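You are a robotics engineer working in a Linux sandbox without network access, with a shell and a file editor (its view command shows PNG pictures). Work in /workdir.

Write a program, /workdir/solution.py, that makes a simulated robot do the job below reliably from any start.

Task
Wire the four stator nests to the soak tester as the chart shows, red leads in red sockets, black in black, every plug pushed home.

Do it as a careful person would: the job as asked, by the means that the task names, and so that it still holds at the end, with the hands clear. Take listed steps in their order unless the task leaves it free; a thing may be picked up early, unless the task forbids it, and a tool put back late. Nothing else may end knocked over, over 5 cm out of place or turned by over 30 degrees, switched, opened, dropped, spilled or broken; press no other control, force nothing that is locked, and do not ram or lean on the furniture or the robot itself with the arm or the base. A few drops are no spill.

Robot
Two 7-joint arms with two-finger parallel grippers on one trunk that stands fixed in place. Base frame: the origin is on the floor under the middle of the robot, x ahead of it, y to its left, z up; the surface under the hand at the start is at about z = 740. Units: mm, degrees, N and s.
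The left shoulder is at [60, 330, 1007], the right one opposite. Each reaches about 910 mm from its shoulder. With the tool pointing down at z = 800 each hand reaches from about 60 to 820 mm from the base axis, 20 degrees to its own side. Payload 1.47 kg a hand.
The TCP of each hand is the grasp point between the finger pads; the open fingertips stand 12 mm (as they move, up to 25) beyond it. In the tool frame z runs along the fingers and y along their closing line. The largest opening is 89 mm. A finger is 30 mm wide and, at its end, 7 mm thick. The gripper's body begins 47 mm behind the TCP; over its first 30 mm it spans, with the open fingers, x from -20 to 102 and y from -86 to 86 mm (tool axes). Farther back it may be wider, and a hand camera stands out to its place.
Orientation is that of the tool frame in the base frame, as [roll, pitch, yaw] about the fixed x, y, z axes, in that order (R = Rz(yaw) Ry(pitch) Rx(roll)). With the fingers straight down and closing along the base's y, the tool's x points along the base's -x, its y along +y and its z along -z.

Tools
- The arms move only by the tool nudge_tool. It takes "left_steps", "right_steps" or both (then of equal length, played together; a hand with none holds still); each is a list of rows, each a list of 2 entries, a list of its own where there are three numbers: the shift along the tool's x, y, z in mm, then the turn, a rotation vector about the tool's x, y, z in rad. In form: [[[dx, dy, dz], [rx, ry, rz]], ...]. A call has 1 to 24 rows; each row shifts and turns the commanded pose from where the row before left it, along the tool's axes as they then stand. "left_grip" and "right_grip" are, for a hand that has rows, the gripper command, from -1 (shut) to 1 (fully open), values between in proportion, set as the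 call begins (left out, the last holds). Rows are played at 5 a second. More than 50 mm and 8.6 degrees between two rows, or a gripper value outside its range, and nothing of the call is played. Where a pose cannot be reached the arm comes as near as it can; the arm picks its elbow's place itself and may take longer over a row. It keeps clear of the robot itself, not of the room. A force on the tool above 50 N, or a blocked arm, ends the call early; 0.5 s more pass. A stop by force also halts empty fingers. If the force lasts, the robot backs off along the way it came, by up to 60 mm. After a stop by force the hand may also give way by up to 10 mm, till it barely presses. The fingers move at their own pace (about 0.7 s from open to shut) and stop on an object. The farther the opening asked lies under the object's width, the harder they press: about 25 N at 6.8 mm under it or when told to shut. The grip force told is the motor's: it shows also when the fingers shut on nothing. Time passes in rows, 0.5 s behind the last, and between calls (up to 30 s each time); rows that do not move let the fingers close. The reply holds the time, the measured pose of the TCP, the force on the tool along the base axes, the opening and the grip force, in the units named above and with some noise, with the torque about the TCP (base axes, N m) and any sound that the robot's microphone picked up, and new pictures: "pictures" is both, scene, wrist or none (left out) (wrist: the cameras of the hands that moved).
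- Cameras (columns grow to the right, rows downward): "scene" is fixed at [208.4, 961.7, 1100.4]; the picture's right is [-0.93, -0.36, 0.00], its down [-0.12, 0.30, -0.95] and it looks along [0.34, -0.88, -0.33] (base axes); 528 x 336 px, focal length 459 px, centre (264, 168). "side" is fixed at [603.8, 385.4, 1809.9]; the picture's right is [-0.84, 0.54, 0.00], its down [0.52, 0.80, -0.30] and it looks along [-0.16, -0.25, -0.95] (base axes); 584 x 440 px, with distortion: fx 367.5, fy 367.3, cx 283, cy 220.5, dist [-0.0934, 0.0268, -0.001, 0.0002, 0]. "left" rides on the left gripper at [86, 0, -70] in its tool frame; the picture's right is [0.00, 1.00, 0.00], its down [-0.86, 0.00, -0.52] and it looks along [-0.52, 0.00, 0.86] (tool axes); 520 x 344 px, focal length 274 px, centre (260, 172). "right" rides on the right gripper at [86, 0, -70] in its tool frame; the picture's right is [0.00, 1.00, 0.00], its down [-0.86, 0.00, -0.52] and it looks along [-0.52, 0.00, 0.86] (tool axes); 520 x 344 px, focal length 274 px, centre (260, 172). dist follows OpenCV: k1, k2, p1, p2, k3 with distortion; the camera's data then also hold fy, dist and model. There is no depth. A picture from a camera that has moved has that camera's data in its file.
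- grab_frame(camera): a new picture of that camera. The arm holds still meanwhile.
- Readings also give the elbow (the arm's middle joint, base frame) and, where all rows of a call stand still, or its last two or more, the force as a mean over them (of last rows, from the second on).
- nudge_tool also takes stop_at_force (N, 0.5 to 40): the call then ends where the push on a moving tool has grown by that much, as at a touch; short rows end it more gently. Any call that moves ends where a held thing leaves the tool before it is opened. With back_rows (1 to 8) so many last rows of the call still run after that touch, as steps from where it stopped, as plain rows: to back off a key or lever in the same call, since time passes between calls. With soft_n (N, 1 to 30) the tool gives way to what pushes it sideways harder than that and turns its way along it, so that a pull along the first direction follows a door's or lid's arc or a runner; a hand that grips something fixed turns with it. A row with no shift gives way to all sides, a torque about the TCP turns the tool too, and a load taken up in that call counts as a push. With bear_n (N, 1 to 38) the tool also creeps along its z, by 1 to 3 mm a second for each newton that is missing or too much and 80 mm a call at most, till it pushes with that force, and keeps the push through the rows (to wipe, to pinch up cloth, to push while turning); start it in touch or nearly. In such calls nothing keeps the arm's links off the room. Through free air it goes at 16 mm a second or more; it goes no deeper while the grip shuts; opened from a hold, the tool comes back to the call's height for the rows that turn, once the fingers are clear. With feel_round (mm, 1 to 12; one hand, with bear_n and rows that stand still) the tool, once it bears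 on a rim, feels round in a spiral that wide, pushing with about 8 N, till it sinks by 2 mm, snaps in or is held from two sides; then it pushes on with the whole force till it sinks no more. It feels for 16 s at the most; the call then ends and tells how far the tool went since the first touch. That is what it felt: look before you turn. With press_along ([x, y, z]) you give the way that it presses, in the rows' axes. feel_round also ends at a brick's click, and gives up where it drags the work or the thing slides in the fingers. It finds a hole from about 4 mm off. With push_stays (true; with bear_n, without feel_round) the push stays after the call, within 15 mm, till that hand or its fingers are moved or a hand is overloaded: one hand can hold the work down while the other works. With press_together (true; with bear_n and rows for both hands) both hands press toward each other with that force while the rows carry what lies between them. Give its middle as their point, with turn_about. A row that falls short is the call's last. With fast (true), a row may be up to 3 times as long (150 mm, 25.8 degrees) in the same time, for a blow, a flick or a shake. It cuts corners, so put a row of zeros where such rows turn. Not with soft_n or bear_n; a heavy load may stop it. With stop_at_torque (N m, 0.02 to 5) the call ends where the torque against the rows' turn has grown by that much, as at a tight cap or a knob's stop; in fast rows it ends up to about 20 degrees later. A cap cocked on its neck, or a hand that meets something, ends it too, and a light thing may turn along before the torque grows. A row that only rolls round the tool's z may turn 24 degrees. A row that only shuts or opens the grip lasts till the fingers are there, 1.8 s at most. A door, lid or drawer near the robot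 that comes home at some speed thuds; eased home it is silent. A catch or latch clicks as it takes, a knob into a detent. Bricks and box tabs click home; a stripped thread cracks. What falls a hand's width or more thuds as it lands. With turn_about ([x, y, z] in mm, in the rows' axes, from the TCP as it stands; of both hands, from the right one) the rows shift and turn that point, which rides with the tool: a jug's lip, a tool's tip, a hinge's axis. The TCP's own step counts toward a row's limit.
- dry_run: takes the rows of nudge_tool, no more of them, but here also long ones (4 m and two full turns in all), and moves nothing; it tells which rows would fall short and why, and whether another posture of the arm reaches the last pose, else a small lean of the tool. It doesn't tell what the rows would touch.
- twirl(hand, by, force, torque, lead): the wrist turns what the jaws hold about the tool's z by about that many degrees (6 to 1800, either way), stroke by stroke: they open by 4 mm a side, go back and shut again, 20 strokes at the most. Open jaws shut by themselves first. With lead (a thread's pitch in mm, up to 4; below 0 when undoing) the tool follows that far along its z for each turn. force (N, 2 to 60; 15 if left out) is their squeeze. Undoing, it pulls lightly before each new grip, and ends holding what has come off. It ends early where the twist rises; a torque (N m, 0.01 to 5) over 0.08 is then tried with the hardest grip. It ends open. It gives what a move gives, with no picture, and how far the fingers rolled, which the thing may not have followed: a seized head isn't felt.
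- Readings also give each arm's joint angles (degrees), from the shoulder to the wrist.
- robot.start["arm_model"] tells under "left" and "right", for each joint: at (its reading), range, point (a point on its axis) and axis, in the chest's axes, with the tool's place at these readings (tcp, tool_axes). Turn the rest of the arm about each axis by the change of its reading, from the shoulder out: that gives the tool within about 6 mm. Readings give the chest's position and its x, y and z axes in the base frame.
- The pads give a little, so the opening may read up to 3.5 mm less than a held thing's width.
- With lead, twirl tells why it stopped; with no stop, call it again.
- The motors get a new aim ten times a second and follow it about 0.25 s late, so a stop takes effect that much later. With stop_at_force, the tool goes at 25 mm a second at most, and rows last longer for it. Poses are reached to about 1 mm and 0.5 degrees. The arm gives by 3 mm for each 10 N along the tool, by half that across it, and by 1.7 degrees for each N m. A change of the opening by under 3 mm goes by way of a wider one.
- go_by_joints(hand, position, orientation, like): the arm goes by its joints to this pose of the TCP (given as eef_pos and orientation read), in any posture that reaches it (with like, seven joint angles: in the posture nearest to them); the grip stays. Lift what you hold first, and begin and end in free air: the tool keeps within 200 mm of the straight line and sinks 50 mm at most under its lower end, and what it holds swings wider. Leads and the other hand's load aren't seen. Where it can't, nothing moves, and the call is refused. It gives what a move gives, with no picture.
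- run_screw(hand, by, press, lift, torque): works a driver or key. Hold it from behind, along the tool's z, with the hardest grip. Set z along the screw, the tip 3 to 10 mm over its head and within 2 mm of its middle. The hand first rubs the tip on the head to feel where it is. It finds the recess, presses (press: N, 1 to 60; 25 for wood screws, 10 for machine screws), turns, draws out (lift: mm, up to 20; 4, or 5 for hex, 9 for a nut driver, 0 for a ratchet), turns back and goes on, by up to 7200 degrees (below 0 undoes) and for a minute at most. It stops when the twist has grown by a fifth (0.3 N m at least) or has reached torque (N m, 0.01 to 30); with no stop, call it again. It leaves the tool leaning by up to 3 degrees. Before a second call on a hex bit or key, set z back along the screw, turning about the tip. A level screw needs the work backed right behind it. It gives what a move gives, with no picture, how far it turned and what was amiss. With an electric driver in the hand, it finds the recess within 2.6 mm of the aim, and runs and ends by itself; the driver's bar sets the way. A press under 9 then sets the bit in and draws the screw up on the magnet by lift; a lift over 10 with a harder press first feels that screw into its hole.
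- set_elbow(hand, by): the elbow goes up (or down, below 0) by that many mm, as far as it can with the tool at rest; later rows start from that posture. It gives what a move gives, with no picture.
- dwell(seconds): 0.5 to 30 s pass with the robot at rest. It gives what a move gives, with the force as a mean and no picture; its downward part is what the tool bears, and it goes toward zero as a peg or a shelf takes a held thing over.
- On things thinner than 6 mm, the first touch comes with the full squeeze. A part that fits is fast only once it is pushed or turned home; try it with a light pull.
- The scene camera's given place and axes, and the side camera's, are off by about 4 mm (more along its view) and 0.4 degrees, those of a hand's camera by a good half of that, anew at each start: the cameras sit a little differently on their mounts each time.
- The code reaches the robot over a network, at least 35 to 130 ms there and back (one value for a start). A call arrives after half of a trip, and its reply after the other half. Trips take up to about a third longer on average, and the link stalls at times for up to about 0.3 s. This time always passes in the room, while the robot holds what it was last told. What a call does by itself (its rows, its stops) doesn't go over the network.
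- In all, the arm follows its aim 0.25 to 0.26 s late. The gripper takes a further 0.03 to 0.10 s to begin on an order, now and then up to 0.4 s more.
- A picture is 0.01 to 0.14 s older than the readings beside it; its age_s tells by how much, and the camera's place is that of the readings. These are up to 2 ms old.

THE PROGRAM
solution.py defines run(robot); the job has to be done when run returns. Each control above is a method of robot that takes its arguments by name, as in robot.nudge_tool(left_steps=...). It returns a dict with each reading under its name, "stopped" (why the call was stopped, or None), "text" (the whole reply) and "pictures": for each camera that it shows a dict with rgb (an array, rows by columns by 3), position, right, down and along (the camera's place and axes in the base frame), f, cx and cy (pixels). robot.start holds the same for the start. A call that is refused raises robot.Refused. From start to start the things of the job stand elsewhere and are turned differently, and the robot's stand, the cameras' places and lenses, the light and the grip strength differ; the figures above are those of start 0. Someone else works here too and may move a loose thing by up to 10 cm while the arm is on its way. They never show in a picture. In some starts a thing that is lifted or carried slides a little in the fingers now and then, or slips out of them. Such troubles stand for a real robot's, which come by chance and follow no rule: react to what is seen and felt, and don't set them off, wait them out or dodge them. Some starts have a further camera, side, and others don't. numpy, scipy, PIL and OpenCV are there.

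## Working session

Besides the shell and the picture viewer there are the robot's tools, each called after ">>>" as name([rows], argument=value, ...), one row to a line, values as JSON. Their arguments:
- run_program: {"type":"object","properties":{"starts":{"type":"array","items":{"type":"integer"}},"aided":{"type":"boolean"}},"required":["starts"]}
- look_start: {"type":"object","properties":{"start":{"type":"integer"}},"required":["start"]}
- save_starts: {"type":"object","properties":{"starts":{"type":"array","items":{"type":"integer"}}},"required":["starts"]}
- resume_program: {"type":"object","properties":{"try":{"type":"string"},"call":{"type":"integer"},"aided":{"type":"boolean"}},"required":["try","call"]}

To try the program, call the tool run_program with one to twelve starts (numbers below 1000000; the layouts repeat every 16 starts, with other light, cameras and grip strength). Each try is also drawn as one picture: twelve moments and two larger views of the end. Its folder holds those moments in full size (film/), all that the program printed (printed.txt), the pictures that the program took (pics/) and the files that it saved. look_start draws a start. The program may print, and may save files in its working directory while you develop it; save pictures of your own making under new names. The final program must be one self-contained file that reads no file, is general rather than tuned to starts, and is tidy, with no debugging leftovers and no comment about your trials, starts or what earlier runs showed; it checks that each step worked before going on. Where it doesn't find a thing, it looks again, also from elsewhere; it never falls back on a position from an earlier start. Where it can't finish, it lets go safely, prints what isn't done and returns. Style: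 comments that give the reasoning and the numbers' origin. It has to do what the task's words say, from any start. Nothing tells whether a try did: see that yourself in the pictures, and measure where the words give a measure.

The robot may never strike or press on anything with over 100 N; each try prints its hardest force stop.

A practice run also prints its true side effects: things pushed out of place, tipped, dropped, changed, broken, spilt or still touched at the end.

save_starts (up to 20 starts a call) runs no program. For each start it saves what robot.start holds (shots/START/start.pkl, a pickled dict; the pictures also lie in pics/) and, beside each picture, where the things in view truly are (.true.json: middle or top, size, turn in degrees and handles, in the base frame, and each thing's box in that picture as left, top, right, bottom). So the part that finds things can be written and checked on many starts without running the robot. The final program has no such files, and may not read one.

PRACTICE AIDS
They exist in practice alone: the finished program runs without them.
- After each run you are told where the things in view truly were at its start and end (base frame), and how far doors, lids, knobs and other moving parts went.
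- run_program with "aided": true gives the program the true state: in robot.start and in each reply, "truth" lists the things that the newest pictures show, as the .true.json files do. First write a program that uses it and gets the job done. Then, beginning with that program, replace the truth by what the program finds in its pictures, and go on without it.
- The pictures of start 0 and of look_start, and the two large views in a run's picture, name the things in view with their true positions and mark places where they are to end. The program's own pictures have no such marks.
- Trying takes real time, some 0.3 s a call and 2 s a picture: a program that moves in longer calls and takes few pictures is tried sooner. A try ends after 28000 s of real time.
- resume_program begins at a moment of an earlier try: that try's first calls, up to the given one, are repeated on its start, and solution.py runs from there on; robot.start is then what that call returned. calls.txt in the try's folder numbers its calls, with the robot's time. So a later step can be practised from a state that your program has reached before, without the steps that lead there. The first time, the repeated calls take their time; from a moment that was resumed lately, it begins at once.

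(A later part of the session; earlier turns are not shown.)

```bash
cd /workdir && cat src/a_base.py src/f_work.py
```

```text
"""Wire the four stator nests to the soak tester as the chart shows.

The hand cameras are calibrated on the sockets and the chart is read. The hands
then take turns, each wiring one of the leads that lie on its side: it lifts the
lead clear, lays one plug out on the mat, puts the other in, and fetches the first.
A lying plug is taken with the hand leaning 60 degrees over its cord; a
quarter turn about the fingers' closing line then stands it upright, with
the hand 30 degrees off the vertical and the plug in view of its camera.
Units: mm, degrees (radians where named so), N.
"""
import collections
import itertools

import cv2
import numpy as np
from scipy import ndimage
from scipy.optimize import least_squares, linear_sum_assignment, minimize
from scipy.spatial.transform import Rotation

UP = np.array([0.0, 0.0, 1.0])

# The parts, as measured in close pictures.
PIN, BARREL, RELIEF = 14.0, 28.0, 10.0   # lengths along a plug, from its tip
PLUG_RADIUS = 6.0
CORD = 335.0                             # from relief to relief
BOX_HEIGHT = 30.0
SOCKET_RADIUS = 9.4                      # inner edge of the white ring
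PAIR_PITCH, PAIR_WIDTH, ROW_GAP = 98.0, 48.0, 113.0

# The hand, in its tool frame.
BENCH_Z = 740.0                          # from the robot's description; only a first guess
MOUNT = np.array([86.0, 0.0, -70.0])     # nominal place of the camera
CAMERA_PITCH = 31.1                      # between its view and the tool's z
FINGER_TIP, FINGER_HALF = 25.0, 15.0     # its end, with openings up to 35, and half its width
CORNER = [FINGER_HALF, 0.0, FINGER_TIP]  # the part of the fingers that is foremost on a held plug
FULL_OPENING = 89.0
OPENING = 28.0                           # 8 a side round a barrel, clear of its twin 38 away


class Trouble(Exception):
    """A step did not work; the caller looks again and retries."""


def attempt(action):
    """Whether the action went through."""
    try:
        action()
    except Trouble as trouble:
        print(trouble)
        return False
    return True


# ---------------------------------------------------------------- geometry

def unit(v):
    v = np.asarray(v, float)
    return v / np.linalg.norm(v)


def heading(yaw):
    return np.array([np.cos(np.radians(yaw)), np.sin(np.radians(yaw)), 0.0])


def yaw_of(v):
    return float(np.degrees(np.arctan2(v[1], v[0])))


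def wrap(angle):
    return (angle + 180.0) % 360.0 - 180.0


def turn(axis, angle):
    return Rotation.from_rotvec(np.radians(angle) * unit(axis)).as_matrix()


def rotvec(matrix):
    return Rotation.from_matrix(matrix).as_rotvec()


def disc(radius):
    return cv2.getStructuringElement(cv2.MORPH_ELLIPSE, (2 * radius + 1, 2 * radius + 1))


def ramp(values, zero, one):
    return np.clip((values - zero) / (one - zero), 0, 1)


def tool_axes(yaw, lean):
    """Tool axes with the camera toward `yaw` and the fingers tipped by `lean` toward that side (below 0: away)."""
    h = heading(yaw)
    s, c = np.sin(np.radians(lean)), np.cos(np.radians(lean))
    x, z = c * h + s * UP, s * h - c * UP
    return np.stack([x, np.cross(z, x), z], 1)


def camera_pose(place, yaw, tilt):
    """Tool pose that puts the camera at `place`, the picture's top toward `yaw`,
    looking down and by `tilt` toward the picture's bottom."""
    axes = tool_axes(yaw, CAMERA_PITCH - tilt)
    return np.asarray(place, float) - axes @ MOUNT, axes


class Grid:
    """Cells on a level plane; rows run along the base's x, columns along its y."""

    def __init__(self, low, high, cell):
        self.low, self.cell = np.asarray(low, float)[:2], cell
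        self.shape = tuple(np.ceil((np.asarray(high)[:2] - self.low) / cell).astype(int) + 1)
        self.xy = self.low + cell * np.moveaxis(np.indices(self.shape), 0, -1)

    @classmethod
    def around(cls, middle, half, cell):
        return cls(np.asarray(middle)[:2] - half, np.asarray(middle)[:2] + half, cell)

    def points(self, z):
        return np.dstack([self.xy, np.full(self.shape, float(z))])

    def sample(self, values, points, outside=0.0, order=1):
        index = (np.asarray(points)[..., :2] - self.low) / self.cell
        flat = ndimage.map_coordinates(values, index.reshape(-1, 2).T, order=order, cval=outside)
        return flat.reshape(index.shape[:-1])


class View:
    """A hand camera's picture. Its place is taken from the TCP reading, in
    which all moves are made, and corrected by the hand's calibration."""

    def __init__(self, hand, picture):
        self.rgb = picture["rgb"].astype(np.float32)
        self.tcp, self.tool = hand.pose
        self.error = hand.camera_error
        u, _, v = np.linalg.svd(np.stack([picture[k] for k in ("right", "down", "along")], 1))
        self.given_axes = u @ v
        self.f = picture["f"]
        self.centre = np.array([picture["cx"], picture["cy"]]) - 0.5   # to pixel indices
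        self.clear = self._outside_fingers(hand.opening)

    def placed(self, error=None):
        error = self.error if error is None else error
        return (self.tcp + self.tool @ (MOUNT + error[:3]),
                self.given_axes @ Rotation.from_rotvec(error[3:]).as_matrix())

    def project(self, points, error=None):
        place, axes = self.placed(error)
        local = (np.asarray(points, float) - place) @ axes
        return self.centre + self.f * local[..., :2] / np.maximum(local[..., 2:], 1e-3)

    def ray(self, pixel):
        return self.placed()[1] @ np.append((pixel - self.centre) / self.f, 1.0)

    def _outside_fingers(self, opening):
        """Pixels not covered by the fingers and their links, with 3 mm to spare."""
        clear = np.ones(self.rgb.shape[:2], np.uint8)
        for side in (1, -1):
            for y0, y1, z0, z1 in ((-3, 12, -15, 28), (-3, 20, -25, 8), (-3, 45, -60, -12)):
                corners = np.array([[x, side * (opening / 2 + y), z] for x in (-18, 18)
                                    for y in (y0, y1) for z in (z0, z1)])
                pixels = self.project(self.tcp + corners @ self.tool.T)
                cv2.fillConvexPoly(clear, cv2.convexHull(pixels.astype(np.int32)), 0)
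        return clear

    def at(self, points, image=None):
        """The picture's values where the points appear, and whether they are seen."""
        image = self.rgb if image is None else image
        pixels = np.clip(self.project(points), -9, 9999).astype(np.float32)
        shape = pixels.shape[:-1]
        rows = np.resize(pixels, (-(-pixels.size // 2048), 1024, 2))   # OpenCV wants a modest 2-D array
        values = cv2.remap(image, rows, None, cv2.INTER_LINEAR, borderMode=cv2.BORDER_REPLICATE)
        seen = cv2.remap(self.clear, rows, None, cv2.INTER_NEAREST) > 0
        return np.resize(values, shape + image.shape[2:]), np.resize(seen, shape)


# -------------------------------------------------------------------- arms

class Kinematics:
    """The arm's chain from robot.start["arm_model"], to plan within its reach."""

    def __init__(self, model, chest):
        self.zero = np.radians(model["at"])
        self.low, self.high = np.radians(model["range"]).T
        self.points = np.array(model["point"]) + chest
        self.axes = np.array([unit(a) for a in model["axis"]])
        self.tcp, self.tool = np.array(model["tcp"]) + chest, np.array(model["tool_axes"]).T
        self.cross = np.array([np.cross(np.eye(3), a) for a in self.axes])

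    def forward(self, joints):
        d = (joints - self.zero)[:, None, None]
        turns = np.eye(3) + np.sin(d) * self.cross + (1 - np.cos(d)) * self.cross @ self.cross
        rot, shift = np.eye(3), np.zeros(3)
        points, axes = np.zeros((7, 3)), np.zeros((7, 3))
        for i in range(7):
            points[i], axes[i] = rot @ self.points[i] + shift, rot @ self.axes[i]
            rot = rot @ turns[i]
            shift = points[i] - rot @ self.points[i]
        return rot @ self.tcp + shift, rot @ self.tool, points, axes

    def solve(self, pose, joints, spare):
        """Joints (radians) near the given ones that reach the pose, or None. They keep `spare`
        degrees from their ends, and the elbow twice that from 21, where the arm is straight."""
        low, high = self.low + np.radians(spare), self.high - np.radians(spare)
        low[3] = np.radians(21 + 2 * spare)
        joints, best = np.clip(joints, low, high), np.inf
        for step in range(40):
            tcp, tool, points, axes = self.forward(joints)
            miss = np.r_[(pose[0] - tcp) / 300, rotvec(pose[1] @ tool.T)]
            size = np.abs(miss).max()
            if size < 2e-3:
                return joints
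            if step > 8 and size > 0.98 * best:
                break
            best = min(best, size)
            jacobian = np.vstack([np.cross(axes, tcp - points).T / 300, axes.T])
            for _ in range(2):   # once more without the joints that push against their ends
                move = jacobian.T @ np.linalg.solve(jacobian @ jacobian.T + 1e-3 * np.eye(6), miss)
                jacobian[:, ((joints <= low) & (move < 0)) | ((joints >= high) & (move > 0))] = 0
            joints = np.clip(joints + move * min(1.0, 0.4 / np.abs(move).max()), low, high)
        return None


class Link:
    """The robot and its latest readings."""

    def __init__(self, robot):
        self.robot, self.now = robot, dict(robot.start)
        self.snapped = self.popped = False   # a plug was heard to go home, or to leave its socket

    def call(self, control, **arguments):
        try:
            reply = getattr(self.robot, control)(**arguments)
        except self.robot.Refused as why:
            raise Trouble(f"{control} was refused: {why}") from None
        if control != "dry_run":
            self.now.update(reply)
            heard = " ".join(line for line in reply["text"].splitlines() if line.startswith("heard"))
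            self.snapped |= "snap" in heard
            self.popped |= "pop" in heard
        return reply


class Hand:
    STILL = [[0.0, 0.0, 0.0], [0.0, 0.0, 0.0]]
    # The usual postures, joints 1 to 6: with the camera inward, and outward, where joint 7 is near its end.
    INWARD, OUTWARD = [30, 25, -25, 110, 25, 70], [55, 50, -45, 110, 0, 60]

    def __init__(self, link, name):
        self.link, self.name = link, name
        self.side = 1 if name == "left" else -1
        self.arm = Kinematics(link.now["arm_model"][name], np.array(link.now["chest position"]))
        self.camera_error = np.zeros(6)   # shift in tool axes, turn (radians) in the camera's

    def _reading(self, key):
        return np.array(self.link.now[f"{self.name}_{key}"], float)

    @property
    def pose(self):
        angles = self._reading("orientation")
        return self._reading("eef_pos"), Rotation.from_euler("xyz", angles, degrees=True).as_matrix()

    @property
    def opening(self):
        return float(self._reading("grip_width"))

    @property
    def force(self):
        return self._reading("ft_force")

    @property
    def joints(self):
        return np.radians(self._reading("joint angles"))

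    def yaw(self, left_yaw):
        """A heading given for the left hand, mirrored for the right one."""
        return wrap(self.side * left_yaw)

    def twist(self, axes):
        """The camera's heading, as for the left hand and in the span that joint 7 can turn through."""
        return (self.side * (yaw_of(axes[:, 1]) + 90) + 215) % 360 - 215

    def reach(self, pose):
        """Joints for the pose, near the usual posture; or None."""
        twist = self.twist(pose[1])
        return self.arm.solve(pose, np.radians((self.OUTWARD if twist > 30 else self.INWARD) + [twist + 20]), 6)

    def between(self, start, goal, step, angle):
        """Poses on the straight way to the goal, turning the way round that joint 7 allows."""
        spin = self.side * (self.twist(goal[1]) - self.twist(start[1]))
        lean = rotvec(start[1].T @ turn(UP, -spin) @ goal[1])
        n = int(max(np.linalg.norm(goal[0] - start[0]) / step,
                    np.hypot(spin, np.degrees(np.linalg.norm(lean))) / angle)) + 1
        return [(start[0] + s * (goal[0] - start[0]),
                 turn(UP, s * spin) @ start[1] @ Rotation.from_rotvec(s * lean).as_matrix())
                for s in np.arange(1, n + 1) / n]

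    def track(self, joints, stops):
        """The joints on the way through the stops, or None. Like the robot, this moves them as little as it can."""
        found = [joints]
        for pose in (pose for leg in zip(stops, stops[1:]) for pose in self.between(*leg, 60, 15)):
            found.append(self.arm.solve(pose, found[-1], 2))
            if found[-1] is None:
                return None
        return found

    def look(self):
        return View(self, self.link.call("grab_frame", camera=self.name)["pictures"][self.name])

    def _rows(self, way, step, angle):
        (place, axes), rows = self.pose, []
        for goal, goal_axes in way:
            spin = rotvec(axes.T @ goal_axes)
            n = max(1, int(np.ceil(max(np.linalg.norm(goal - place) / step,
                                       np.degrees(np.linalg.norm(spin)) / angle))))
            for _ in range(n):
                rows.append([(axes.T @ (goal - place) / n).tolist(), (spin / n).tolist()])
                axes = axes @ Rotation.from_rotvec(spin / n).as_matrix()
            place = goal
        return rows

    def play(self, rows, opening=None, **options):
        """Play rows; the reply is that of the last call made."""
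        if opening is not None:
            options[f"{self.name}_grip"] = 2 * opening / FULL_OPENING - 1
        for i in range(0, len(rows), 24):
            reply = self.link.call("nudge_tool", **{f"{self.name}_steps": rows[i:i + 24]}, **options)
            if reply["stopped"] or "out of reach" in reply["text"]:
                break
        return reply

    def can_follow(self, way):
        reply = self.link.call("dry_run", **{f"{self.name}_steps": self._rows(way, 500, 70)[:24]})
        return "fall short" not in reply["text"]

    def move(self, *way, step=40.0, angle=8.0, **options):
        """Go through the poses in straight lines; a last still row lets the arm settle."""
        reply = self.play(self._rows(way, step, angle) + [self.STILL], **options)
        if reply["stopped"]:
            raise Trouble(f"the {self.name} hand was stopped: {reply['stopped']}")
        if "out of reach" in reply["text"]:
            self._by_joints(self.pose, self.joints)   # brings the aim back to where the hand is
            raise Trouble(f"the {self.name} hand fell short of its aim")

    def settle(self, pose, tolerance=0.5):
        """Correct the aim until the measured pose is the wanted one, or the tool bears on something."""
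        for _ in range(4):
            place, axes = self.pose
            turned = np.degrees(np.linalg.norm(rotvec(axes.T @ pose[1])))
            if (np.linalg.norm(pose[0] - place) < tolerance and turned < 0.6) or np.linalg.norm(self.force) > 6:
< truncated lines 348-425 >
...  say("match", round(float(best), 2))
    if best < 0.85:   # a plug in clear view gives about 1.4
        raise Trouble("the plug cannot be made out between the fingers")
    # The pattern's place is refined to the two sharpest edges: in the pin's 2 mm, and in the barrel's 8.
    pin_pale, pin_solid, barrel_solid = (ndimage.gaussian_filter1d(lane.mean(1), 3, order=1)
                                         for lane in (pale[:, 12:21], solid[:, 12:21], solid))
    tip = row + 56 + (pin_pale + 0.4 * pin_solid)[row + 56:row + 88].argmin()
    rim = row + (pin_pale - barrel_solid)[row:row + 44].argmax()
    return along[tip, 0], along[rim, 0]


class Worker:
    """One hand's steps with a plug: take it, set it right in the fingers, put it in, pull it out."""

    CAGE = 17.0   # an opening in which a barrel is free but cannot turn away

    def __init__(self, hand, ground):
        self.hand, self.ground, self.bench = hand, ground, ground.bench
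        self.plan = Planner(hand, ground)
        self.hold = None                        # of the plug in the fingers
        self.blocked = collections.Counter()    # how often a cord seemed to be in the way at each socket

    def go(self, goal, **options):
        way = self.plan.route(self.hand.pose, goal, self.hold)
        if not way:
            raise Trouble("there is no clear way")
        self.hand.move(*way, **options)

    def rise(self):
        """Up to where the hand is clear of the bench: straight, or as nearly so as the arm can."""
        hand, level = self.hand, self.bench.floor + CLEAR
        place, axes = hand.pose
        if place[2] > level - 25:
            return
        goals = [(np.array([place[0] + ahead, place[1] + hand.side * out, level]), axes)
                 for ahead, out in ((0, 0), (40, 0), (-40, 0), (20, 50), (-90, 0))]
        for goal in goals:
            if hand.can_follow([goal]):
                return self.lift_free(goal[0])
        # A joint is at its end. Only a change of posture frees it, and that needs some air first.
        hand.shift(max(0.0, level - 75 - place[2]) * UP)
        hand.travel(next((goal for goal in goals if hand.reach(goal) is not None), goals[0]))

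    def lift_free(self, top):
        """Rise gently: a cord may lie over the fingers. Slackened, it drops off when they lean another way."""
        hand = self.hand
        for lean in (20, -40, 0):
            if attempt(lambda: hand.move((top, hand.pose[1]), stop_at_force=8)):
                return
            place, axes = hand.pose
            way = self.plan.through([hand.pose, (place - 30 * UP, tool_axes(yaw_of(axes[:, 1]) + 90, lean))])
            if way and hand.can_follow(way):
                hand.move(*way, opening=self.CAGE)
        hand.move((top, hand.pose[1]), stop_at_force=30)

    def check_held(self):
        if self.hand.opening < 2 * PLUG_RADIUS - 3:   # a barrel reads 12.3
            self.hold = None
            raise Trouble("the plug has slipped out of the fingers")

    def touch_down(self, grasp):
        """From 15 over the grasp down to the bench, then just off it; False if something is in the way."""
        self.hand.settle(grasp.above(15), 1.0)
        self.hand.shift(-17 * UP, step=2.5, stop_at_force=3)
        high = self.hand.pose[0][2] - grasp.pose[0][2]
        say("touch", round(high, 1))
        self.hand.shift((0.8 + max(self.hand.force[2], 0) / 4) * UP, rest=0)
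        return high < 4.5   # a cord under a finger does no harm

    def take(self, grasp, high, look):
        """Look again from close by, for the aim and as the lead may have moved; then grip."""
        hand = self.hand
        hand.travel(high)
        way = self.plan.through([hand.pose, look])
        if not way:
            raise Trouble("there is no clear way down")
        hand.move(*way, opening=grasp.opening)
        for _ in range(2):
            close = Survey(self.ground, [hand.look()], grasp.plug.middle, (75, 75))
            same = [p for p in close.plugs(grasp.plug.colour, 0.35) if p.matches(grasp.plug, 16, 30)]
            if not same:
                raise Trouble("the plug is not where it was seen")
            plug = min(same, key=lambda p: np.linalg.norm(p.middle - grasp.plug.middle))
            say("close", plug.middle - grasp.plug.middle, round(wrap(plug.yaw - grasp.plug.yaw)), round(plug.score, 2))
            turned = Grasp(plug, grasp.lean, grasp.skew)
            grasp = turned if self.plan.fits(turned.pose) else Grasp(plug, grasp.lean, wrap(grasp.yaw - plug.yaw))
            self.go(grasp.above(15))
            if self.touch_down(grasp):
                return self.close_on(grasp)
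            hand.shift(10 * UP, rest=0)
            self.go(look)
        raise Trouble("a finger comes down on something")

    def close_on(self, grasp):
        """Grip and lift. At the full lean the hand first shifts along the plug till it sits right."""
        hand = self.hand
        for tries in range(6):
            hand.grip(0)
            if not 5 < hand.opening < 2 * PLUG_RADIUS + 3:
                break
            hold = self.seen_hold(grasp) if grasp.lean == LEAN else grasp.hold
            slip = hold.overhang - grasp.hold.overhang
            say("slip", round(slip, 1), round(grasp.lean - np.degrees(np.arctan2(hold.axis[2], hold.axis[0]))), round(hand.opening, 1))
            if -1.8 < slip < 2.2 and hand.opening > 2 * PLUG_RADIUS - 2:
                self.hold = hold
                hand.move((hand.pose[0] + 30 * UP, hand.pose[1]))
                return self.check_held()
            hand.grip(min(self.CAGE + 3 * tries, OPENING))   # wider each time: a finger may drag the plug along
            hand.shift(slip * grasp.pin, step=5)
        raise Trouble("the fingers do not close well on the plug")

    def seen_hold(self, grasp):
        """How the plug sits in the fingers. Its own cord, or one under it, may have tipped it on an end
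        of its barrel. The camera's slant then shows 0.25 more of the pin for each degree that it points up."""
        view, (place, axes) = self.hand.look(), self.hand.pose
        meant = np.append((place + axes @ grasp.hold.tip)[:2], grasp.plug.middle[2])
        tip, rim = pin_ends(view, meant, grasp.yaw)
        more = tip - rim - 12
        tilt = np.radians(np.clip((more - np.clip(more, -0.4, 0.4)) / 0.25, -16, 16))   # 0.4 is the usual scatter
        raised = (PIN + BARREL * (tilt > 0)) * np.sin(tilt)
        seen, pin = meant + tip * grasp.pin, heading(yaw_of(axes[:, 1]) + 90)
        sight = view.placed()[0] - seen
        return Hold((place, axes), seen + raised / sight[2] * sight, np.cos(tilt) * pin + np.sin(tilt) * UP)

    def regrip(self, goal, lean):
        """Lay the held plug at the goal, and go to the full lean while it lies between the loose fingers."""
        hand, down = self.hand, Grasp(goal, lean)
        self.go(down.above(15), stop_at_force=10)   # the cord may catch, or wind round the turning fingers
        self.check_held()
        touched = self.touch_down(down)
        hand.grip(self.CAGE)
        self.hold = None
        tilt = [Grasp(goal, step).above(1.5) for step in np.linspace(lean, LEAN, 10)]
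        if not touched or not self.plan.through(tilt):
            raise Trouble("the plug cannot be gripped anew there")
        hand.move(*tilt[1:])
        hand.settle(Grasp(goal).above(0.8), 0.8)
        self.close_on(Grasp(goal))

    def carry_cord(self, grasp, high, way):
        """Grip a lying cord, take it along the way and let it go."""
        hand = self.hand
        hand.travel(high, self.CAGE)
        self.go(grasp.above(15))
        if not self.touch_down(grasp):
            raise Trouble("a finger comes down on something")
        hand.grip(0)
        say("cord", round(hand.opening, 1))
        if not 1 < hand.opening < PLUG_RADIUS:   # a cord reads about 3
            raise Trouble("the fingers do not close on the cord alone")
        hand.move(*way, step=15)
        self.let_go()

    def tip_from(self, hole):
        """How far the held plug's tip is beside the hole, and how deep."""
        place, axes = self.hand.pose
        off = place + axes @ self.hold.tip - hole
        return np.hypot(*off[:2]), -off[2]

    def wipe(self, hole, yaw, way):
        """Come down beside the socket and push cords off it. A touch on the box tells just where the tip is."""
        hand, hold, start = self.hand, self.hold, hole - 14 * way
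        heights = -self.tip_from(hole)[1], 6
        hand.move(*(hold.upright(yaw, start + height * UP) for height in heights), step=20)
        touched = hand.shift(-11 * UP, step=2, stop_at_force=2)["stopped"]
        say("wipe", round(way @ self.bench.left + 2 * way @ self.bench.ahead), round(-self.tip_from(hole)[1], 1))
        if not touched:
            self.draw_out(hole, yaw)
            raise Trouble("the plug sits askew in the fingers")
        hold.tip -= self.tip_from(hole)[1] * hold.axis
        hand.settle(hold.upright(yaw, start + 0.8 * UP), 0.6)
        hand.shift(33 * way, step=5, stop_at_force=4)   # to just short of the box's edge, 20 from the nests' row
        say("to", round(self.tip_from(hole)[0]), round(-self.tip_from(hole)[1], 1))

    def draw_out(self, hole, yaw):
        self.hand.shift(25 * UP, step=4)
        self.hand.move(self.hold.upright(yaw, hole + ENTRY * UP))
        self.check_held()

    def push(self, force, rows=3, **feeling):
        """Along the pin. Feeling round finds the hole, and in the hole it frees a canted pin."""
        self.hand.play([self.hand.STILL] * rows, bear_n=force, press_along=self.hold.axis.tolist(), **feeling)
        say("push", force, np.array(self.tip_from(self.hole)), self.hand.link.snapped)

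    def push_home(self):
        """The last 4 mm take about 11 N. Feeling ends at the snap, up to 2 before the end; a plain push follows."""
        for _ in range(2):
            self.push(18, feel_round=2)
            if self.hand.link.snapped:
                return self.push(18, rows=6)

    def push_again(self, hole):
        """Fingers that have slid down the barrel bear on the box, not on the plug: grip higher and push once more."""
        hand, (place, axes) = self.hand, self.hand.pose
        if (place + axes @ CORNER - hole)[2] < 0.8:   # the readings' error is about that
            hand.grip(self.CAGE)
            hand.shift(4 * UP)
            hand.grip(0)
            self.push(18, rows=6)
            say("again", round((place + axes @ CORNER - hole)[2], 1), round((hand.pose[0] + hand.pose[1] @ CORNER - hole)[2], 1), round(hand.opening, 1))

    def regrip_standing(self, hole, yaw):
        """Let the plug right itself in the hole, and grip it 2 higher than usual: clear of a cord on the box."""
        hand, hold = self.hand, Hold.usual()
        hold.tip += 2 * hold.axis
        pose = hold.upright(yaw, hole - self.tip_from(hole)[1] * UP)
        say("look", hand.look().n)
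        hand.grip(self.CAGE)
        hand.move(pose)
        hand.settle(pose, 1.0)
        hand.grip(0)
        say("regrip", round((hold.tip - self.hold.tip) @ hold.axis, 1), round(hand.opening, 1))
        self.hold = hold
        self.check_held()

    def put_in(self, socket, yaw):
        """From over the socket: find the hole, push the plug home, let go. A cord under the barrel keeps the
        plug 2 to 4 high, also one that hung in the air over the socket; each new try wipes another way."""
        hand, link, bench, hole = self.hand, self.hand.link, self.bench, self.bench.sockets[socket]
        self.hole = hole
        side = cord_side(hand.look(), hole, bench.left)
        ways = itertools.cycle((bench.ahead, -bench.ahead, (side or 1) * bench.left, -(side or 1) * bench.left))
        ways = itertools.chain([side * bench.left], ways)
        for tries, way in enumerate(itertools.islice(ways, self.blocked[socket], self.blocked[socket] + 4)):
            if way.any():
                self.wipe(hole, yaw, way)
            hand.move(self.hold.upright(yaw, hole + UP))
            hand.settle(self.hold.upright(yaw, hole + UP), 0.8)
            self.check_held()
            link.snapped = False
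            self.push(6, feel_round=5 if tries else 3)   # lightly, or the dragging pin turns the plug in the fingers
            beside, depth = self.tip_from(hole)
            found = beside < 5.5 and 6 < depth < PIN + 2
            if found and tries and not link.snapped:
                self.regrip_standing(hole, yaw)
            if found or link.snapped:
                self.push_home()
            self.ground.note(socket, link.snapped)
            if link.snapped and (self.tip_from(hole)[1] > HOME or tries == 3):
                self.push_again(hole)
                return self.let_go()
            say("look", hand.look().n)
            beside, depth = self.tip_from(hole)
            self.draw_out(hole, yaw)
            self.ground.note(socket, False)
            if (beside > 7.5 or depth > PIN + 5) if found else depth > 2:   # the tip cannot have been there
                raise Trouble("the plug sits askew in the fingers")
            self.blocked[socket] += 1
        raise Trouble("the plug does not go home")

    def let_go(self):
        """Open, and draw the fingers off the plug, upward and a little backward."""
        hand = self.hand
        hand.grip(max(OPENING, hand.opening))
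        self.hold = None
        place, axes = hand.pose
        way = (place + 25 * UP - 15 * axes[:, 2], axes), (place + 60 * UP - 25 * axes[:, 2], axes)
        if place[2] < self.bench.floor + CLEAR - 50 and hand.can_follow(way):
            hand.move(*way)

    def pull_out(self, socket, best):
        """Take a plug out of its socket, held as for putting it in."""
        hand, hole, hold = self.hand, self.bench.sockets[socket], Hold.usual()
        self.ground.note(socket, False)
        try:
            for yaw in self.plan.stances(socket, hold, best)[:6:2]:
                entry, home = (hold.upright(yaw, hole + h * UP) for h in (ENTRY, -PIN))
                self.rise()
                hand.travel((entry[0] + 60 * UP, entry[1]), OPENING)
                hand.move((home[0] + 45 * UP, home[1]))
                hand.settle((home[0] + 45 * UP, home[1]), 1.2)
                if not hand.shift(-45 * UP, step=5, stop_at_force=6)["stopped"]:
                    hand.settle(home, 1.0)
                    hand.grip(0)
                    if abs(hand.opening - 2 * PLUG_RADIUS) < 2:
                        self.hold, popped = hold, hand.link.popped
                        hand.shift(25 * UP, step=4)
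                        hand.link.popped = popped   # this pop is meant
                        hand.move(entry)
                        return self.check_held()
                self.let_go()
            raise Trouble("the plug in the socket cannot be gripped")
        except Trouble:
            self.ground.note(socket, True)
            hand.link.popped = True   # a look will tell whether it is still in
            raise
```

```bash
cd /workdir && cat src/g_job.py
```

```text
# ------------------------------------------------------------------ the job

def socket_name(socket):
    row, column = socket
    return f"{('red', 'black')[column % 2]} {('1234', 'ABCD')[row][column // 2]}"


class Side:
    """One hand's share of the links, wired with the leads that lie on its side."""

    # Places to look from, as arguments of look. The fingers hide a part of each picture.
    NEAR = [(0, 130, 320), (0, 290, 320)]
    WIDE = [(-150, 170, 330, -110), (130, 170, 330, -70)]
    FAR = [(110, 350, 340, -90, 12), (-110, 350, 340, -90, 12)]

    def __init__(self, hand, ground, links):
        self.hand, self.ground, self.bench = hand, ground, ground.bench
        self.worker = Worker(hand, ground)
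        self.plan = self.worker.plan
        # The outer socket comes first: the lead's other plug can then lie on the mat beside the boxes.
        self.links = [tuple(sorted(link, key=lambda socket: hand.side * socket[1])) for link in links]
        self.begun = None     # the link last begun
        self.resting = []     # the other leads' plugs, as they lay then
        self.laid = None      # where its free plug was last laid
        self.options = {}     # for each socket, where a free plug can be laid
        self.tried_grasps, self.tried_stances, self.tried_landings = [], [], []
        self.survey = self.busy = None
        self.steps_left = 28  # eight are needed if all goes well

    @property
    def to_do(self):
        return [link for link in self.links if not self.ground.standing.issuperset(link)]

    @property
    def first(self):
        """The place of the socket whose lead waits for its second plug to be put in, or None."""
        if self.begun in self.to_do and self.begun[0] in self.ground.standing:
            return self.bench.sockets[self.begun[0]]
        return None

    @property
    def anchor(self):
        """Where the cord of the plug at hand leads to."""
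        return self.laid if self.first is None else self.first

    # -- looking

    def look(self, ahead, out, height, yaw=-90, tilt=0):
        self.worker.rise()
        place = self.bench.point(ahead, self.hand.side * (self.bench.end + out), height)
        return self.hand.look_from(place, self.hand.yaw(yaw), tilt)

    def look_about(self, wide):
        places = wide * self.WIDE + self.NEAR
        middle = self.bench.point(0, self.hand.side * (self.bench.end + 190))
        self.survey = Survey(self.ground, [self.look(*place) for place in places], middle, (350, 260))

    def check_sockets(self):
        """Bring the record of the filled sockets into line with two slanting views."""
        self.hand.link.popped = False
        views = [self.look(-190, out, 290, 180, 47) for out in (-70, -200)]
        for socket in itertools.product(range(2), range(8)):
            votes = [plug_stands(view, self.bench.sockets[socket], socket[1] % 2) for view in views]
            say("votes", socket, socket in self.ground.standing, votes)
            unwired = any(socket in link and self.ground.standing.isdisjoint(link) for link in self.links)
            if socket in self.ground.standing and sum(votes) < 0:
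                print("socket", socket_name(socket), "has lost its plug")
                self.ground.note(socket, False)
            elif unwired and sum(votes) == 2:
                self.ground.note(socket, True)
                self.begun = None   # it was not heard to snap home, so it is to be pulled out again

    def plugs(self, colour):
        """The lying plugs of a colour, joined to leads by their cords and by the way
        a lead lies untouched: plugs side by side, 38 apart."""
        plugs = self.survey.plugs(colour)
        traces = [self.survey.cords(plug, plugs) for plug in plugs]
        bonds = []
        for (i, a), (j, b) in itertools.combinations(enumerate(plugs), 2):
            along, across = ((b.middle - a.middle) @ heading(a.yaw + q) for q in (0, 90))
            twins = abs(wrap(a.yaw - b.yaw)) < 15 and abs(along) < 12 and abs(abs(across) - 38) < 8
            bonds.append((max(traces[i][j][0], traces[j][i][0]) + 0.6 * twins, i, j))
        for bond, i, j in sorted(bonds, reverse=True):
            a, b = plugs[i], plugs[j]
            if a.partner is None and b.partner is None and bond > 0.55:
                a.partner, b.partner, a.cord, b.cord = b, a, traces[i][j][1], traces[j][i][1]
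        return plugs

    def free_plug(self):
        """The other plug of the lead that has one plug in, or None. It is the one that has come to
        the others; where those have moved too, it has no partner and lies about where it was laid."""
        colour = self.begun[0][1] % 2
        plugs, others = self.plugs(colour), [p for p in self.resting if p.colour == colour]
        fresh = [p for p in plugs if not any(p.matches(other, 6, 12) for other in others)]
        say("loose", [(round(np.linalg.norm(p.middle - self.first)), round(np.linalg.norm(p.middle - self.laid)), round(float(p.score), 2), p.partner is None) for p in fresh], "of", len(plugs), len(others))
        if len(fresh) > 1 or len(plugs) - len(fresh) < len(others):
            fresh = [p for p in fresh if p.partner is None and np.linalg.norm(p.middle - self.laid) < 90]
        fresh = [p for p in fresh if np.linalg.norm(p.middle - self.first) < CORD + 25]
        if len(fresh) != 1:
            return None
        fresh[0].partner, fresh[0].cord = None, fresh[0].point([0, -150])[:, :2]
        return fresh[0]

    # -- choosing

    def stance(self, link):
        """The camera's heading for both plugs of a link that leaves their cord without twist:
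        across the link, on the robot's side. A twisted cord flops over the sockets."""
        return self.hand.side * yaw_of(self.bench.sockets[link[1]] - self.bench.sockets[link[0]]) - 105

    def crowded(self, places, busy=None):
        return self.survey.grid.sample(self.busy if busy is None else busy, places, outside=5.0)

    def goals(self, near, busy):
        """Free places to lay a plug where the hand fits at its full lean, the least trouble first.
        A cord springs back unless it runs straight back from the plug."""
        found, twists = [], (-120, -105, -90, -75, -60, 75, 90, 105)
        for ahead, out, twist in itertools.product(range(-200, 201, 20), range(80, 301, 20), twists):
            place = self.bench.point(ahead, self.hand.side * (self.bench.end + out), PLUG_RADIUS)
            goal, cord = Plug(None, place, self.hand.yaw(twist)), (place - self.anchor)[:2]
            bend = abs(wrap(goal.yaw - yaw_of(cord)))
            if self.first is None or (200 < np.linalg.norm(cord) < 295 and bend < 50):
                found.append((np.linalg.norm((place - near)[:2]) / 150 + bend / 60, goal))
        crowds = self.crowded(np.reshape([goal.middle for _, goal in found], (-1, 3)), busy)
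        ranked = (found[i][1] for i in np.argsort([cost for cost, _ in found] + 1.5 * crowds))
        return (goal for goal in ranked if all(self.plan.easy(Grasp(goal).above(0, back)) for back in (10, -15)))

    def landings(self, socket):
        """How a lead's free plug may come to lie, the least trouble first: (trouble, plug, hand's pose).
        It comes down on its pin and falls toward the socket. At 285 from there the cord has no
        slack to speak of; slack makes it bow out and hang on a stator."""
        if socket not in self.options:
            self.options[socket] = []
            for twist, distance in itertools.product(range(50, 141, 10), (225, 255, 285)):
                yaw = self.hand.yaw(twist)
                place = self.bench.sockets[socket] + distance * heading(yaw) + (PLUG_RADIUS - BOX_HEIGHT) * UP
                plug = Plug(None, place, yaw)
                hang = self.plan.hanging(plug.point(30))
                if hang is not None and any(self.plan.easy(Grasp(plug, lean).pose) for lean in (20, 0)):
                    direct = np.mean([self.plan.easy(Grasp(plug, LEAN, skew).pose) for skew in (-15, 0, 15)])
                    trouble = abs(twist - 90) / 70 + (285 - distance) / 80 - 0.4 * direct
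                    self.options[socket].append((trouble, plug, hang))
        found = []
        for trouble, plug, hang in self.options[socket]:
            crowd = self.crowded(plug.point([25, 0, -25, -60, -100])) @ [0.5, 0.5, 0.5, 0.1, 0.1]   # the plug, its cord
            tried = sum(np.linalg.norm(plug.middle - place) < 45 for s, place in self.tried_landings if s == socket)
            found.append((trouble + crowd + tried, plug, hang))
        return sorted(found, key=lambda landing: landing[0])

    def tried(self, plug):
        """The grasps tried so far on a plug lying just like this."""
        return [grasp for grasp in self.tried_grasps if plug.matches(grasp.plug, 10, 15)]

    def grasps(self, plug):
        """The ways to take a plug, the least trouble first."""
        tried = self.tried(plug)

        def trouble(grasp):
            alike = sum(1 + (abs(g.skew - grasp.skew) < 20) for g in tried if (g.lean == LEAN) == (grasp.lean == LEAN))
            detour = 0 if grasp.lean == LEAN else 1.2 + abs(grasp.lean - 10) / 100
            return (grasp.skew / 25) ** 2 + 10 * grasp.clutter(self.survey) + detour + alike

        return sorted((Grasp(plug, lean, skew) for lean in (LEAN, 40, 20, 0, -25)
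                       for skew in (0, 15, -15, 30, -30, 45, -45)), key=trouble)

    # -- doing

    def get(self, plug):
        """Take the plug so that it can be put in: at the full lean where that fits, or else
        more upright, to carry it to a better place and regrip there. False if it cannot be reached."""
        self.busy, goals = self.survey.busy(plug, plug.partner), None
        for grasp in self.grasps(plug):
            poses, goal = self.plan.approach(grasp), None
            if poses and grasp.lean != LEAN:
                goals = goals or list(itertools.islice(self.goals(plug.middle, self.survey.busy(plug)), 40))
                goal = next((goal for goal in goals if self.plan.carries(grasp, Grasp(goal, grasp.lean))), None)
            if poses and (goal or grasp.lean == LEAN):
                say("FETCH" if goal else "TAKE", plug.middle[:2].round(), round(plug.yaw), grasp.lean, grasp.skew, "cl", round(grasp.clutter(self.survey), 2), *(("to", goal.middle[:2].round(), goal.yaw) if goal else ()))
                self.tried_grasps.append(grasp)
                self.worker.take(grasp, *poses)
                if goal:
                    self.laid = self.laid if self.first is None else goal.middle
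                    self.worker.regrip(goal, grasp.lean)
                return True
        return False

    def set_aside(self, plug):
        """Lift a plug by its cord and lay it 75 to one side; dragged flat, it would take its twin along.
        False if no piece of the cord is within reach."""
        survey, busy, found = self.survey, self.survey.busy(plug), []
        cord = [ways[0] for ways, _, _ in survey.follow(plug, 150)][-1]
        for i, swerve in itertools.product(range(10, 31, 2), (60, 90, 120, -60, -90, -120)):   # 40 to 120 behind it
            piece = Plug(None, np.append(cord[i], plug.middle[2]), yaw_of(cord[i - 3] - cord[i + 3]))
            aside = 75 * heading(plug.yaw + swerve)
            goals = np.array([piece.middle, plug.middle, plug.point(35)]) + aside
            on_mat = survey.grid.sample(survey.open, goals, order=0).all()
            if on_mat and survey.grid.sample(survey.leads, piece.middle) > 0.3:
                fingers = piece.point(*np.meshgrid(range(-16, 17), [*range(-19, -5), *range(6, 20)]))
                trouble = 20 * survey.grid.sample(survey.leads, fingers).mean() + self.crowded(goals, busy).mean()
                found += [(trouble + (i + lean) / 100, Grasp(Plug(None, piece.middle, piece.yaw + flip), lean), aside)
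                          for lean in (0, 20) for flip in (0, 180)]
        for _, grasp, aside in sorted(found, key=lambda choice: choice[0])[:60]:
            (place, axes), ahead = grasp.above(5), plug.point(BARREL) - grasp.plug.middle
            top = place + 0.6 * ahead + (np.linalg.norm(ahead) + 15) * UP   # where the plug hangs free
            poses = self.plan.approach(grasp)
            way = poses and self.plan.through([(stop, axes) for stop in (place, top, top + aside, place + aside)])
            if way:
                say("ASIDE", plug.middle[:2].round(), round(plug.yaw), "at", place[:2].round(), round(grasp.yaw), grasp.lean, aside[:2].round())
                self.tried_grasps.append(Grasp(plug))
                self.worker.carry_cord(grasp, poses[0], way)
                return True
        return False

    def follow_one(self, ways, **pace):
        """Carry the held plug along the first of the ways (lists of poses) that is clear and within reach."""
        for stops in ways:
            way = self.plan.through([self.hand.pose, *stops], self.worker.hold)
            if way and self.hand.can_follow(way):
                self.hand.move(*way, **pace)
                self.worker.check_held()
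                return True
        return False

    def carry_in(self, link, socket, ways):
        """Put the held plug in; `ways` gives the ways to the socket for a heading of the camera."""
        hand, hold = self.hand, self.worker.hold
        tried = [yaw for s, yaw in self.tried_stances if s == socket]
        for yaw in self.plan.stances(socket, hold, self.stance(link), tried)[:10]:
            hover, home = (hold.upright(yaw, self.bench.sockets[socket] + h * UP) for h in (HOVER, -PIN - 5))
            for stops in ways(yaw):
                way = self.plan.through([hand.pose, *stops, hover], hold)
                if way and hand.can_follow(way + [home]):
                    say("CARRY", socket_name(socket), "psi", yaw, len(stops))
                    hand.move(*way, step=30, angle=7.5)
                    self.worker.check_held()
                    self.tried_stances.append((socket, yaw))
                    return self.worker.put_in(socket, yaw)
        raise Trouble(f"there is no way to socket {socket_name(socket)}")

    def begin(self, link):
        """Lift the held lead clear of all others, let its free plug down on a free place, put the held one in."""
        hand, (place, axes) = self.hand, self.hand.pose
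        self.begun, yaw = link, yaw_of(axes[:, 1]) + 90

        def lifts(hang):
            for share in (0, 0.25, 0.5, 0.75, 1):
                top = self.plan.hanging(place + share * (hang[0] - place))
                if top is not None:
                    yield [(place + 60 * UP, axes), top]
                    yield [(place + 40 * UP, axes), (0.5 * (place + top[0]), tool_axes(yaw, 20)), top]

        for _, plug, hang in self.landings(link[0])[:6]:
            if self.follow_one(lifts(hang)):
                say("SPREAD", plug.middle[:2].round(), round(plug.yaw), round(np.linalg.norm(plug.middle - self.bench.sockets[link[0]])), round(_, 1), "top", hand.pose[0].round())
                self.laid = plug.middle
                self.tried_landings.append((link[0], plug.middle))
                # Twelve rows last two swings of the hanging plug, which leaves it at rest.
                if self.follow_one([[hang]], step=max(np.linalg.norm(hang[0] - hand.pose[0]), 1.0) / 11.5):
                    halfway = 0.6 * hang[0] + 0.4 * (self.bench.sockets[link[0]] + 100 * UP), hang[1]
                    return self.carry_in(link, link[0], lambda yaw: ([], [halfway]))
                break
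        raise Trouble("the lead cannot be lifted and laid out")

    def finish(self):
        """Put the held second plug in. It passes high over the first, which lifts the cord clear of all other plugs."""
        (place, axes), hold = self.hand.pose, self.worker.hold
        first, second = (self.bench.sockets[socket] for socket in self.begun)

        def ways(yaw):
            for height, lean in itertools.product((200, 140), (20, LEAN)):
                lifted = place + 0.35 * (first - place) + 130 * UP, tool_axes(yaw_of(axes[:, 1]) + 90, lean)
                yield [(place + 0.05 * (first - place) + 50 * UP, axes), lifted,
                       hold.upright(yaw, first + height * UP), hold.upright(yaw, second + ENTRY * UP)]

        self.carry_in(self.begun, self.begun[1], ways)

    def first_plug(self):
        """Choose a lead and a link of its colour, and begin it."""
        plugs, tasks = [p for colour in (RED, BLACK) for p in self.plugs(colour)], []
        for plug in plugs:
            lead = [p.point(np.arange(-24, 28, 4))[:, :2] for p in (plug, plug.partner) if p]
            lead = np.vstack(lead + ([] if plug.cord is None else [plug.cord]))
            over = self.survey.mean[1 - plug.colour] - self.survey.mean[plug.colour]
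            trouble = (min((self.survey.grid.sample(over, lead) > 0.4).sum(), 3)   # another lead lies on it
                       + 2 * (plug.partner is None) - plug.score + 10 * Grasp(plug).clutter(self.survey)
                       + (not self.plan.easy(Grasp(plug).pose)) + len(self.tried(plug)))
            self.busy = self.survey.busy(plug, plug.partner)
            for link in self.to_do:
                if link[0][1] % 2 == plug.colour and self.landings(link[0]):
                    # Leads near the boxes first, which clears the way for the cords;
                    # and the middle nests' sockets first, as the cords come to lie over them.
                    way = np.linalg.norm(plug.middle - self.bench.sockets[link[0]] - 40 * self.bench.ahead)
                    outward = abs(max(link)[1] - 3.5)
                    tasks.append((trouble + self.landings(link[0])[0][0] + way / 200 + 0.7 * outward, plug, link))
        tasks.sort(key=lambda task: task[0])
        for _, plug, link in tasks:
            # An open finger needs 28 between two barrels. Where one way has failed, the other is tried next.
            hemmed = any(0 < np.linalg.norm(p.middle - plug.middle) < 28 for p in plugs)
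            if (hemmed + len(self.tried(plug))) % 2 and self.set_aside(plug):
                return
            self.resting = [p for p in plugs if p is not plug and p is not plug.partner]
            self.laid = plug.point(-150)
            if self.get(plug):
                return self.begin(link)
        if not any(self.set_aside(plug) for _, plug, _ in tasks):
            raise Trouble("no plug that is wanted is seen within reach")

    def lay_anew(self, link, socket, plug=None):
        """Pull a lead's one plug out and begin the link again: that frees its other plug wherever it lies."""
        say("PULL OUT")
        lying = self.survey.plugs(RED) + self.survey.plugs(BLACK)
        self.resting = [p for p in lying if not (plug and p.overlaps(plug))]
        self.busy = self.survey.busy(plug)
        self.laid = self.bench.point(0, self.hand.side * (self.bench.end + 250))
        self.worker.pull_out(socket, self.stance(link))
        self.begin(link)

    def put_away(self):
        """After a failed step: lay a held plug flat on the mat, and get the fingers clear.
        It goes back the way it came, for a twisted cord kinks."""
        hand, hold, (place, axes) = self.hand, self.worker.hold, self.hand.pose

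        def ways():
            passes = [] if self.first is None else [[(self.first + height * UP, axes)] for height in (230, 170)]
            for goal in itertools.islice(self.goals(place if self.first is None else self.laid, self.busy), 10):
                end = Grasp(goal).above(20)
                for stops, lean in itertools.product(passes + [[]], (20, LEAN)):
                    yield [*stops, (end[0] + 0.35 * (self.anchor - end[0]) + 130 * UP, tool_axes(goal.yaw, lean)), end]

        if hold is not None and hand.opening > 2 * PLUG_RADIUS - 3:
            level = abs(axes[2] @ hold.axis) < 0.3 and place[2] < self.bench.floor + 150
            if not level and self.follow_one(ways(), step=30):
                self.laid = hand.pose[0]
                say("AWAY", hand.pose[0].round(), round(yaw_of(hand.pose[1][:, 1]) + 90))
            hand.shift((self.bench.floor + 20 - hand.pose[0][2]) * UP, step=5, stop_at_force=3)
        self.worker.let_go()

    def step(self, failures):
        """Put one plug in. After a failure the look is wider; after two, a lead with one plug in is laid anew."""
        self.look_about(wide=failures > 0)
        if self.first is not None:
            plug = self.free_plug()
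            if plug is not None and failures % 3 < 2 and self.get(plug):
                return self.finish()
            if failures == 0:
                raise Trouble("the lead's other plug is not seen within reach")
            return self.lay_anew(self.begun, self.begun[0], plug)
        for link in self.to_do:
            for socket in self.ground.standing.intersection(link):
                return self.lay_anew(link, socket)
        self.first_plug()

    def take_turn(self):
        """Wire one more link, unless nothing helps, and make room for the other hand.
        A look at all sockets confirms the last link."""
        wanted, failures = len(self.to_do) - 1, 0
        while failures < 7:
            try:
                if self.hand.link.popped or failures % 3 == 2 or not self.to_do:
                    self.check_sockets()
                if len(self.to_do) <= wanted or self.steps_left == 0:
                    break
                self.steps_left -= 1
                self.step(failures)
                failures = 0
            except Trouble as trouble:
                failures += 1
                print(f"{self.hand.name} hand: {trouble}")
                say("TROUBLE", trouble)
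                attempt(self.put_away) or attempt(self.worker.let_go)
        self.leave()

    def leave(self):
        attempt(self.worker.rise)
        attempt(self.hand.park)


def find_bench(hands):
    """Find the sockets, then calibrate both cameras on them."""
    views = [View(hand, hand.link.now["pictures"][hand.name]) for hand in hands]
    hands[1].park()
    rough = find_lattice(views)
    for place, tilt in (([380, 60, 1120], 42), ([430, 60, 1120], 25), ([380, -60, 1150], 50), ([400, 200, 1150], 35)):
        if rough is None:
            views.append(hands[0].look_from(place, 180, tilt))
            rough = find_lattice(views)
    if rough is None:
        raise Trouble("the tester and the nests are not found")
    lattice = np.array([*rough[:2], BENCH_Z + BOX_HEIGHT, rough[2], ROW_GAP, 0, PAIR_PITCH, PAIR_WIDTH])
    bench, views = Bench(lattice), []
    for number, hand in enumerate(hands):
        for ahead, out, height, yaw, tilt in ((-110, 60, 270, 180, 32), (-170, 60, 170, 180, 62),
                                              (-30, -20, 180, -90, 45), (-30, 110, 240, -90, 0)):
            views.append((number, hand.look_from(bench.point(ahead, hand.side * out, height), hand.yaw(yaw), tilt)))
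        hand.park()
    return Bench(adjust(hands, views, lattice)), [view for _, view in views]


def find_links(hand, bench):
    """The pairs of sockets to join, from the chart, which stands behind the nests."""
    for left, height in ((30, 260), (-110, 260), (170, 260), (30, 200), (-40, 320)):
        ports = read_chart(hand.look_from(bench.point(-50, left, height), 180, 84))
        if ports is not None:
            print("the chart says", ", ".join(f"{nest} to {port + 1}" for nest, port in zip("ABCD", ports)))
            return [((1, 2 * nest + colour), (0, 2 * port + colour))
                    for nest, port in enumerate(ports) for colour in (RED, BLACK)]
    raise Trouble("the chart cannot be read")


def wire_all(hands):
    """Each hand wires the two red and the two black links nearest to its side, in turn with the other."""
    bench, views = find_bench(hands)
    links = sorted(find_links(hands[0], bench), key=lambda pair: pair[0][1] + pair[1][1])
    ground, sides = Ground(bench), []
    for hand in hands:
        nearest = [[pair for pair in links[::hand.side] if pair[0][1] % 2 == colour] for colour in (RED, BLACK)]
        sides.append(Side(hand, ground, nearest[RED][:2] + nearest[BLACK][:2]))
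        views += [sides[-1].look(*place) for place in Side.WIDE + Side.NEAR + Side.FAR]
        hand.park()
    ground.carve(views)
    for _ in range(10):   # four turns each, and more where a hand had to give up for a while
        for side in sides:
            if side.to_do and side.steps_left:
                side.take_turn()
    undone = [" to ".join(map(socket_name, link)) for side in sides for link in side.to_do]
    print("not done: " + ", ".join(undone) if undone else "all eight leads are wired")


def run(robot):
    link = Link(robot)
    hands = [Hand(link, "left"), Hand(link, "right")]
    if not attempt(lambda: wire_all(hands)):
        print("the wiring is not done")
        for hand in hands:
            attempt(hand.park)
```

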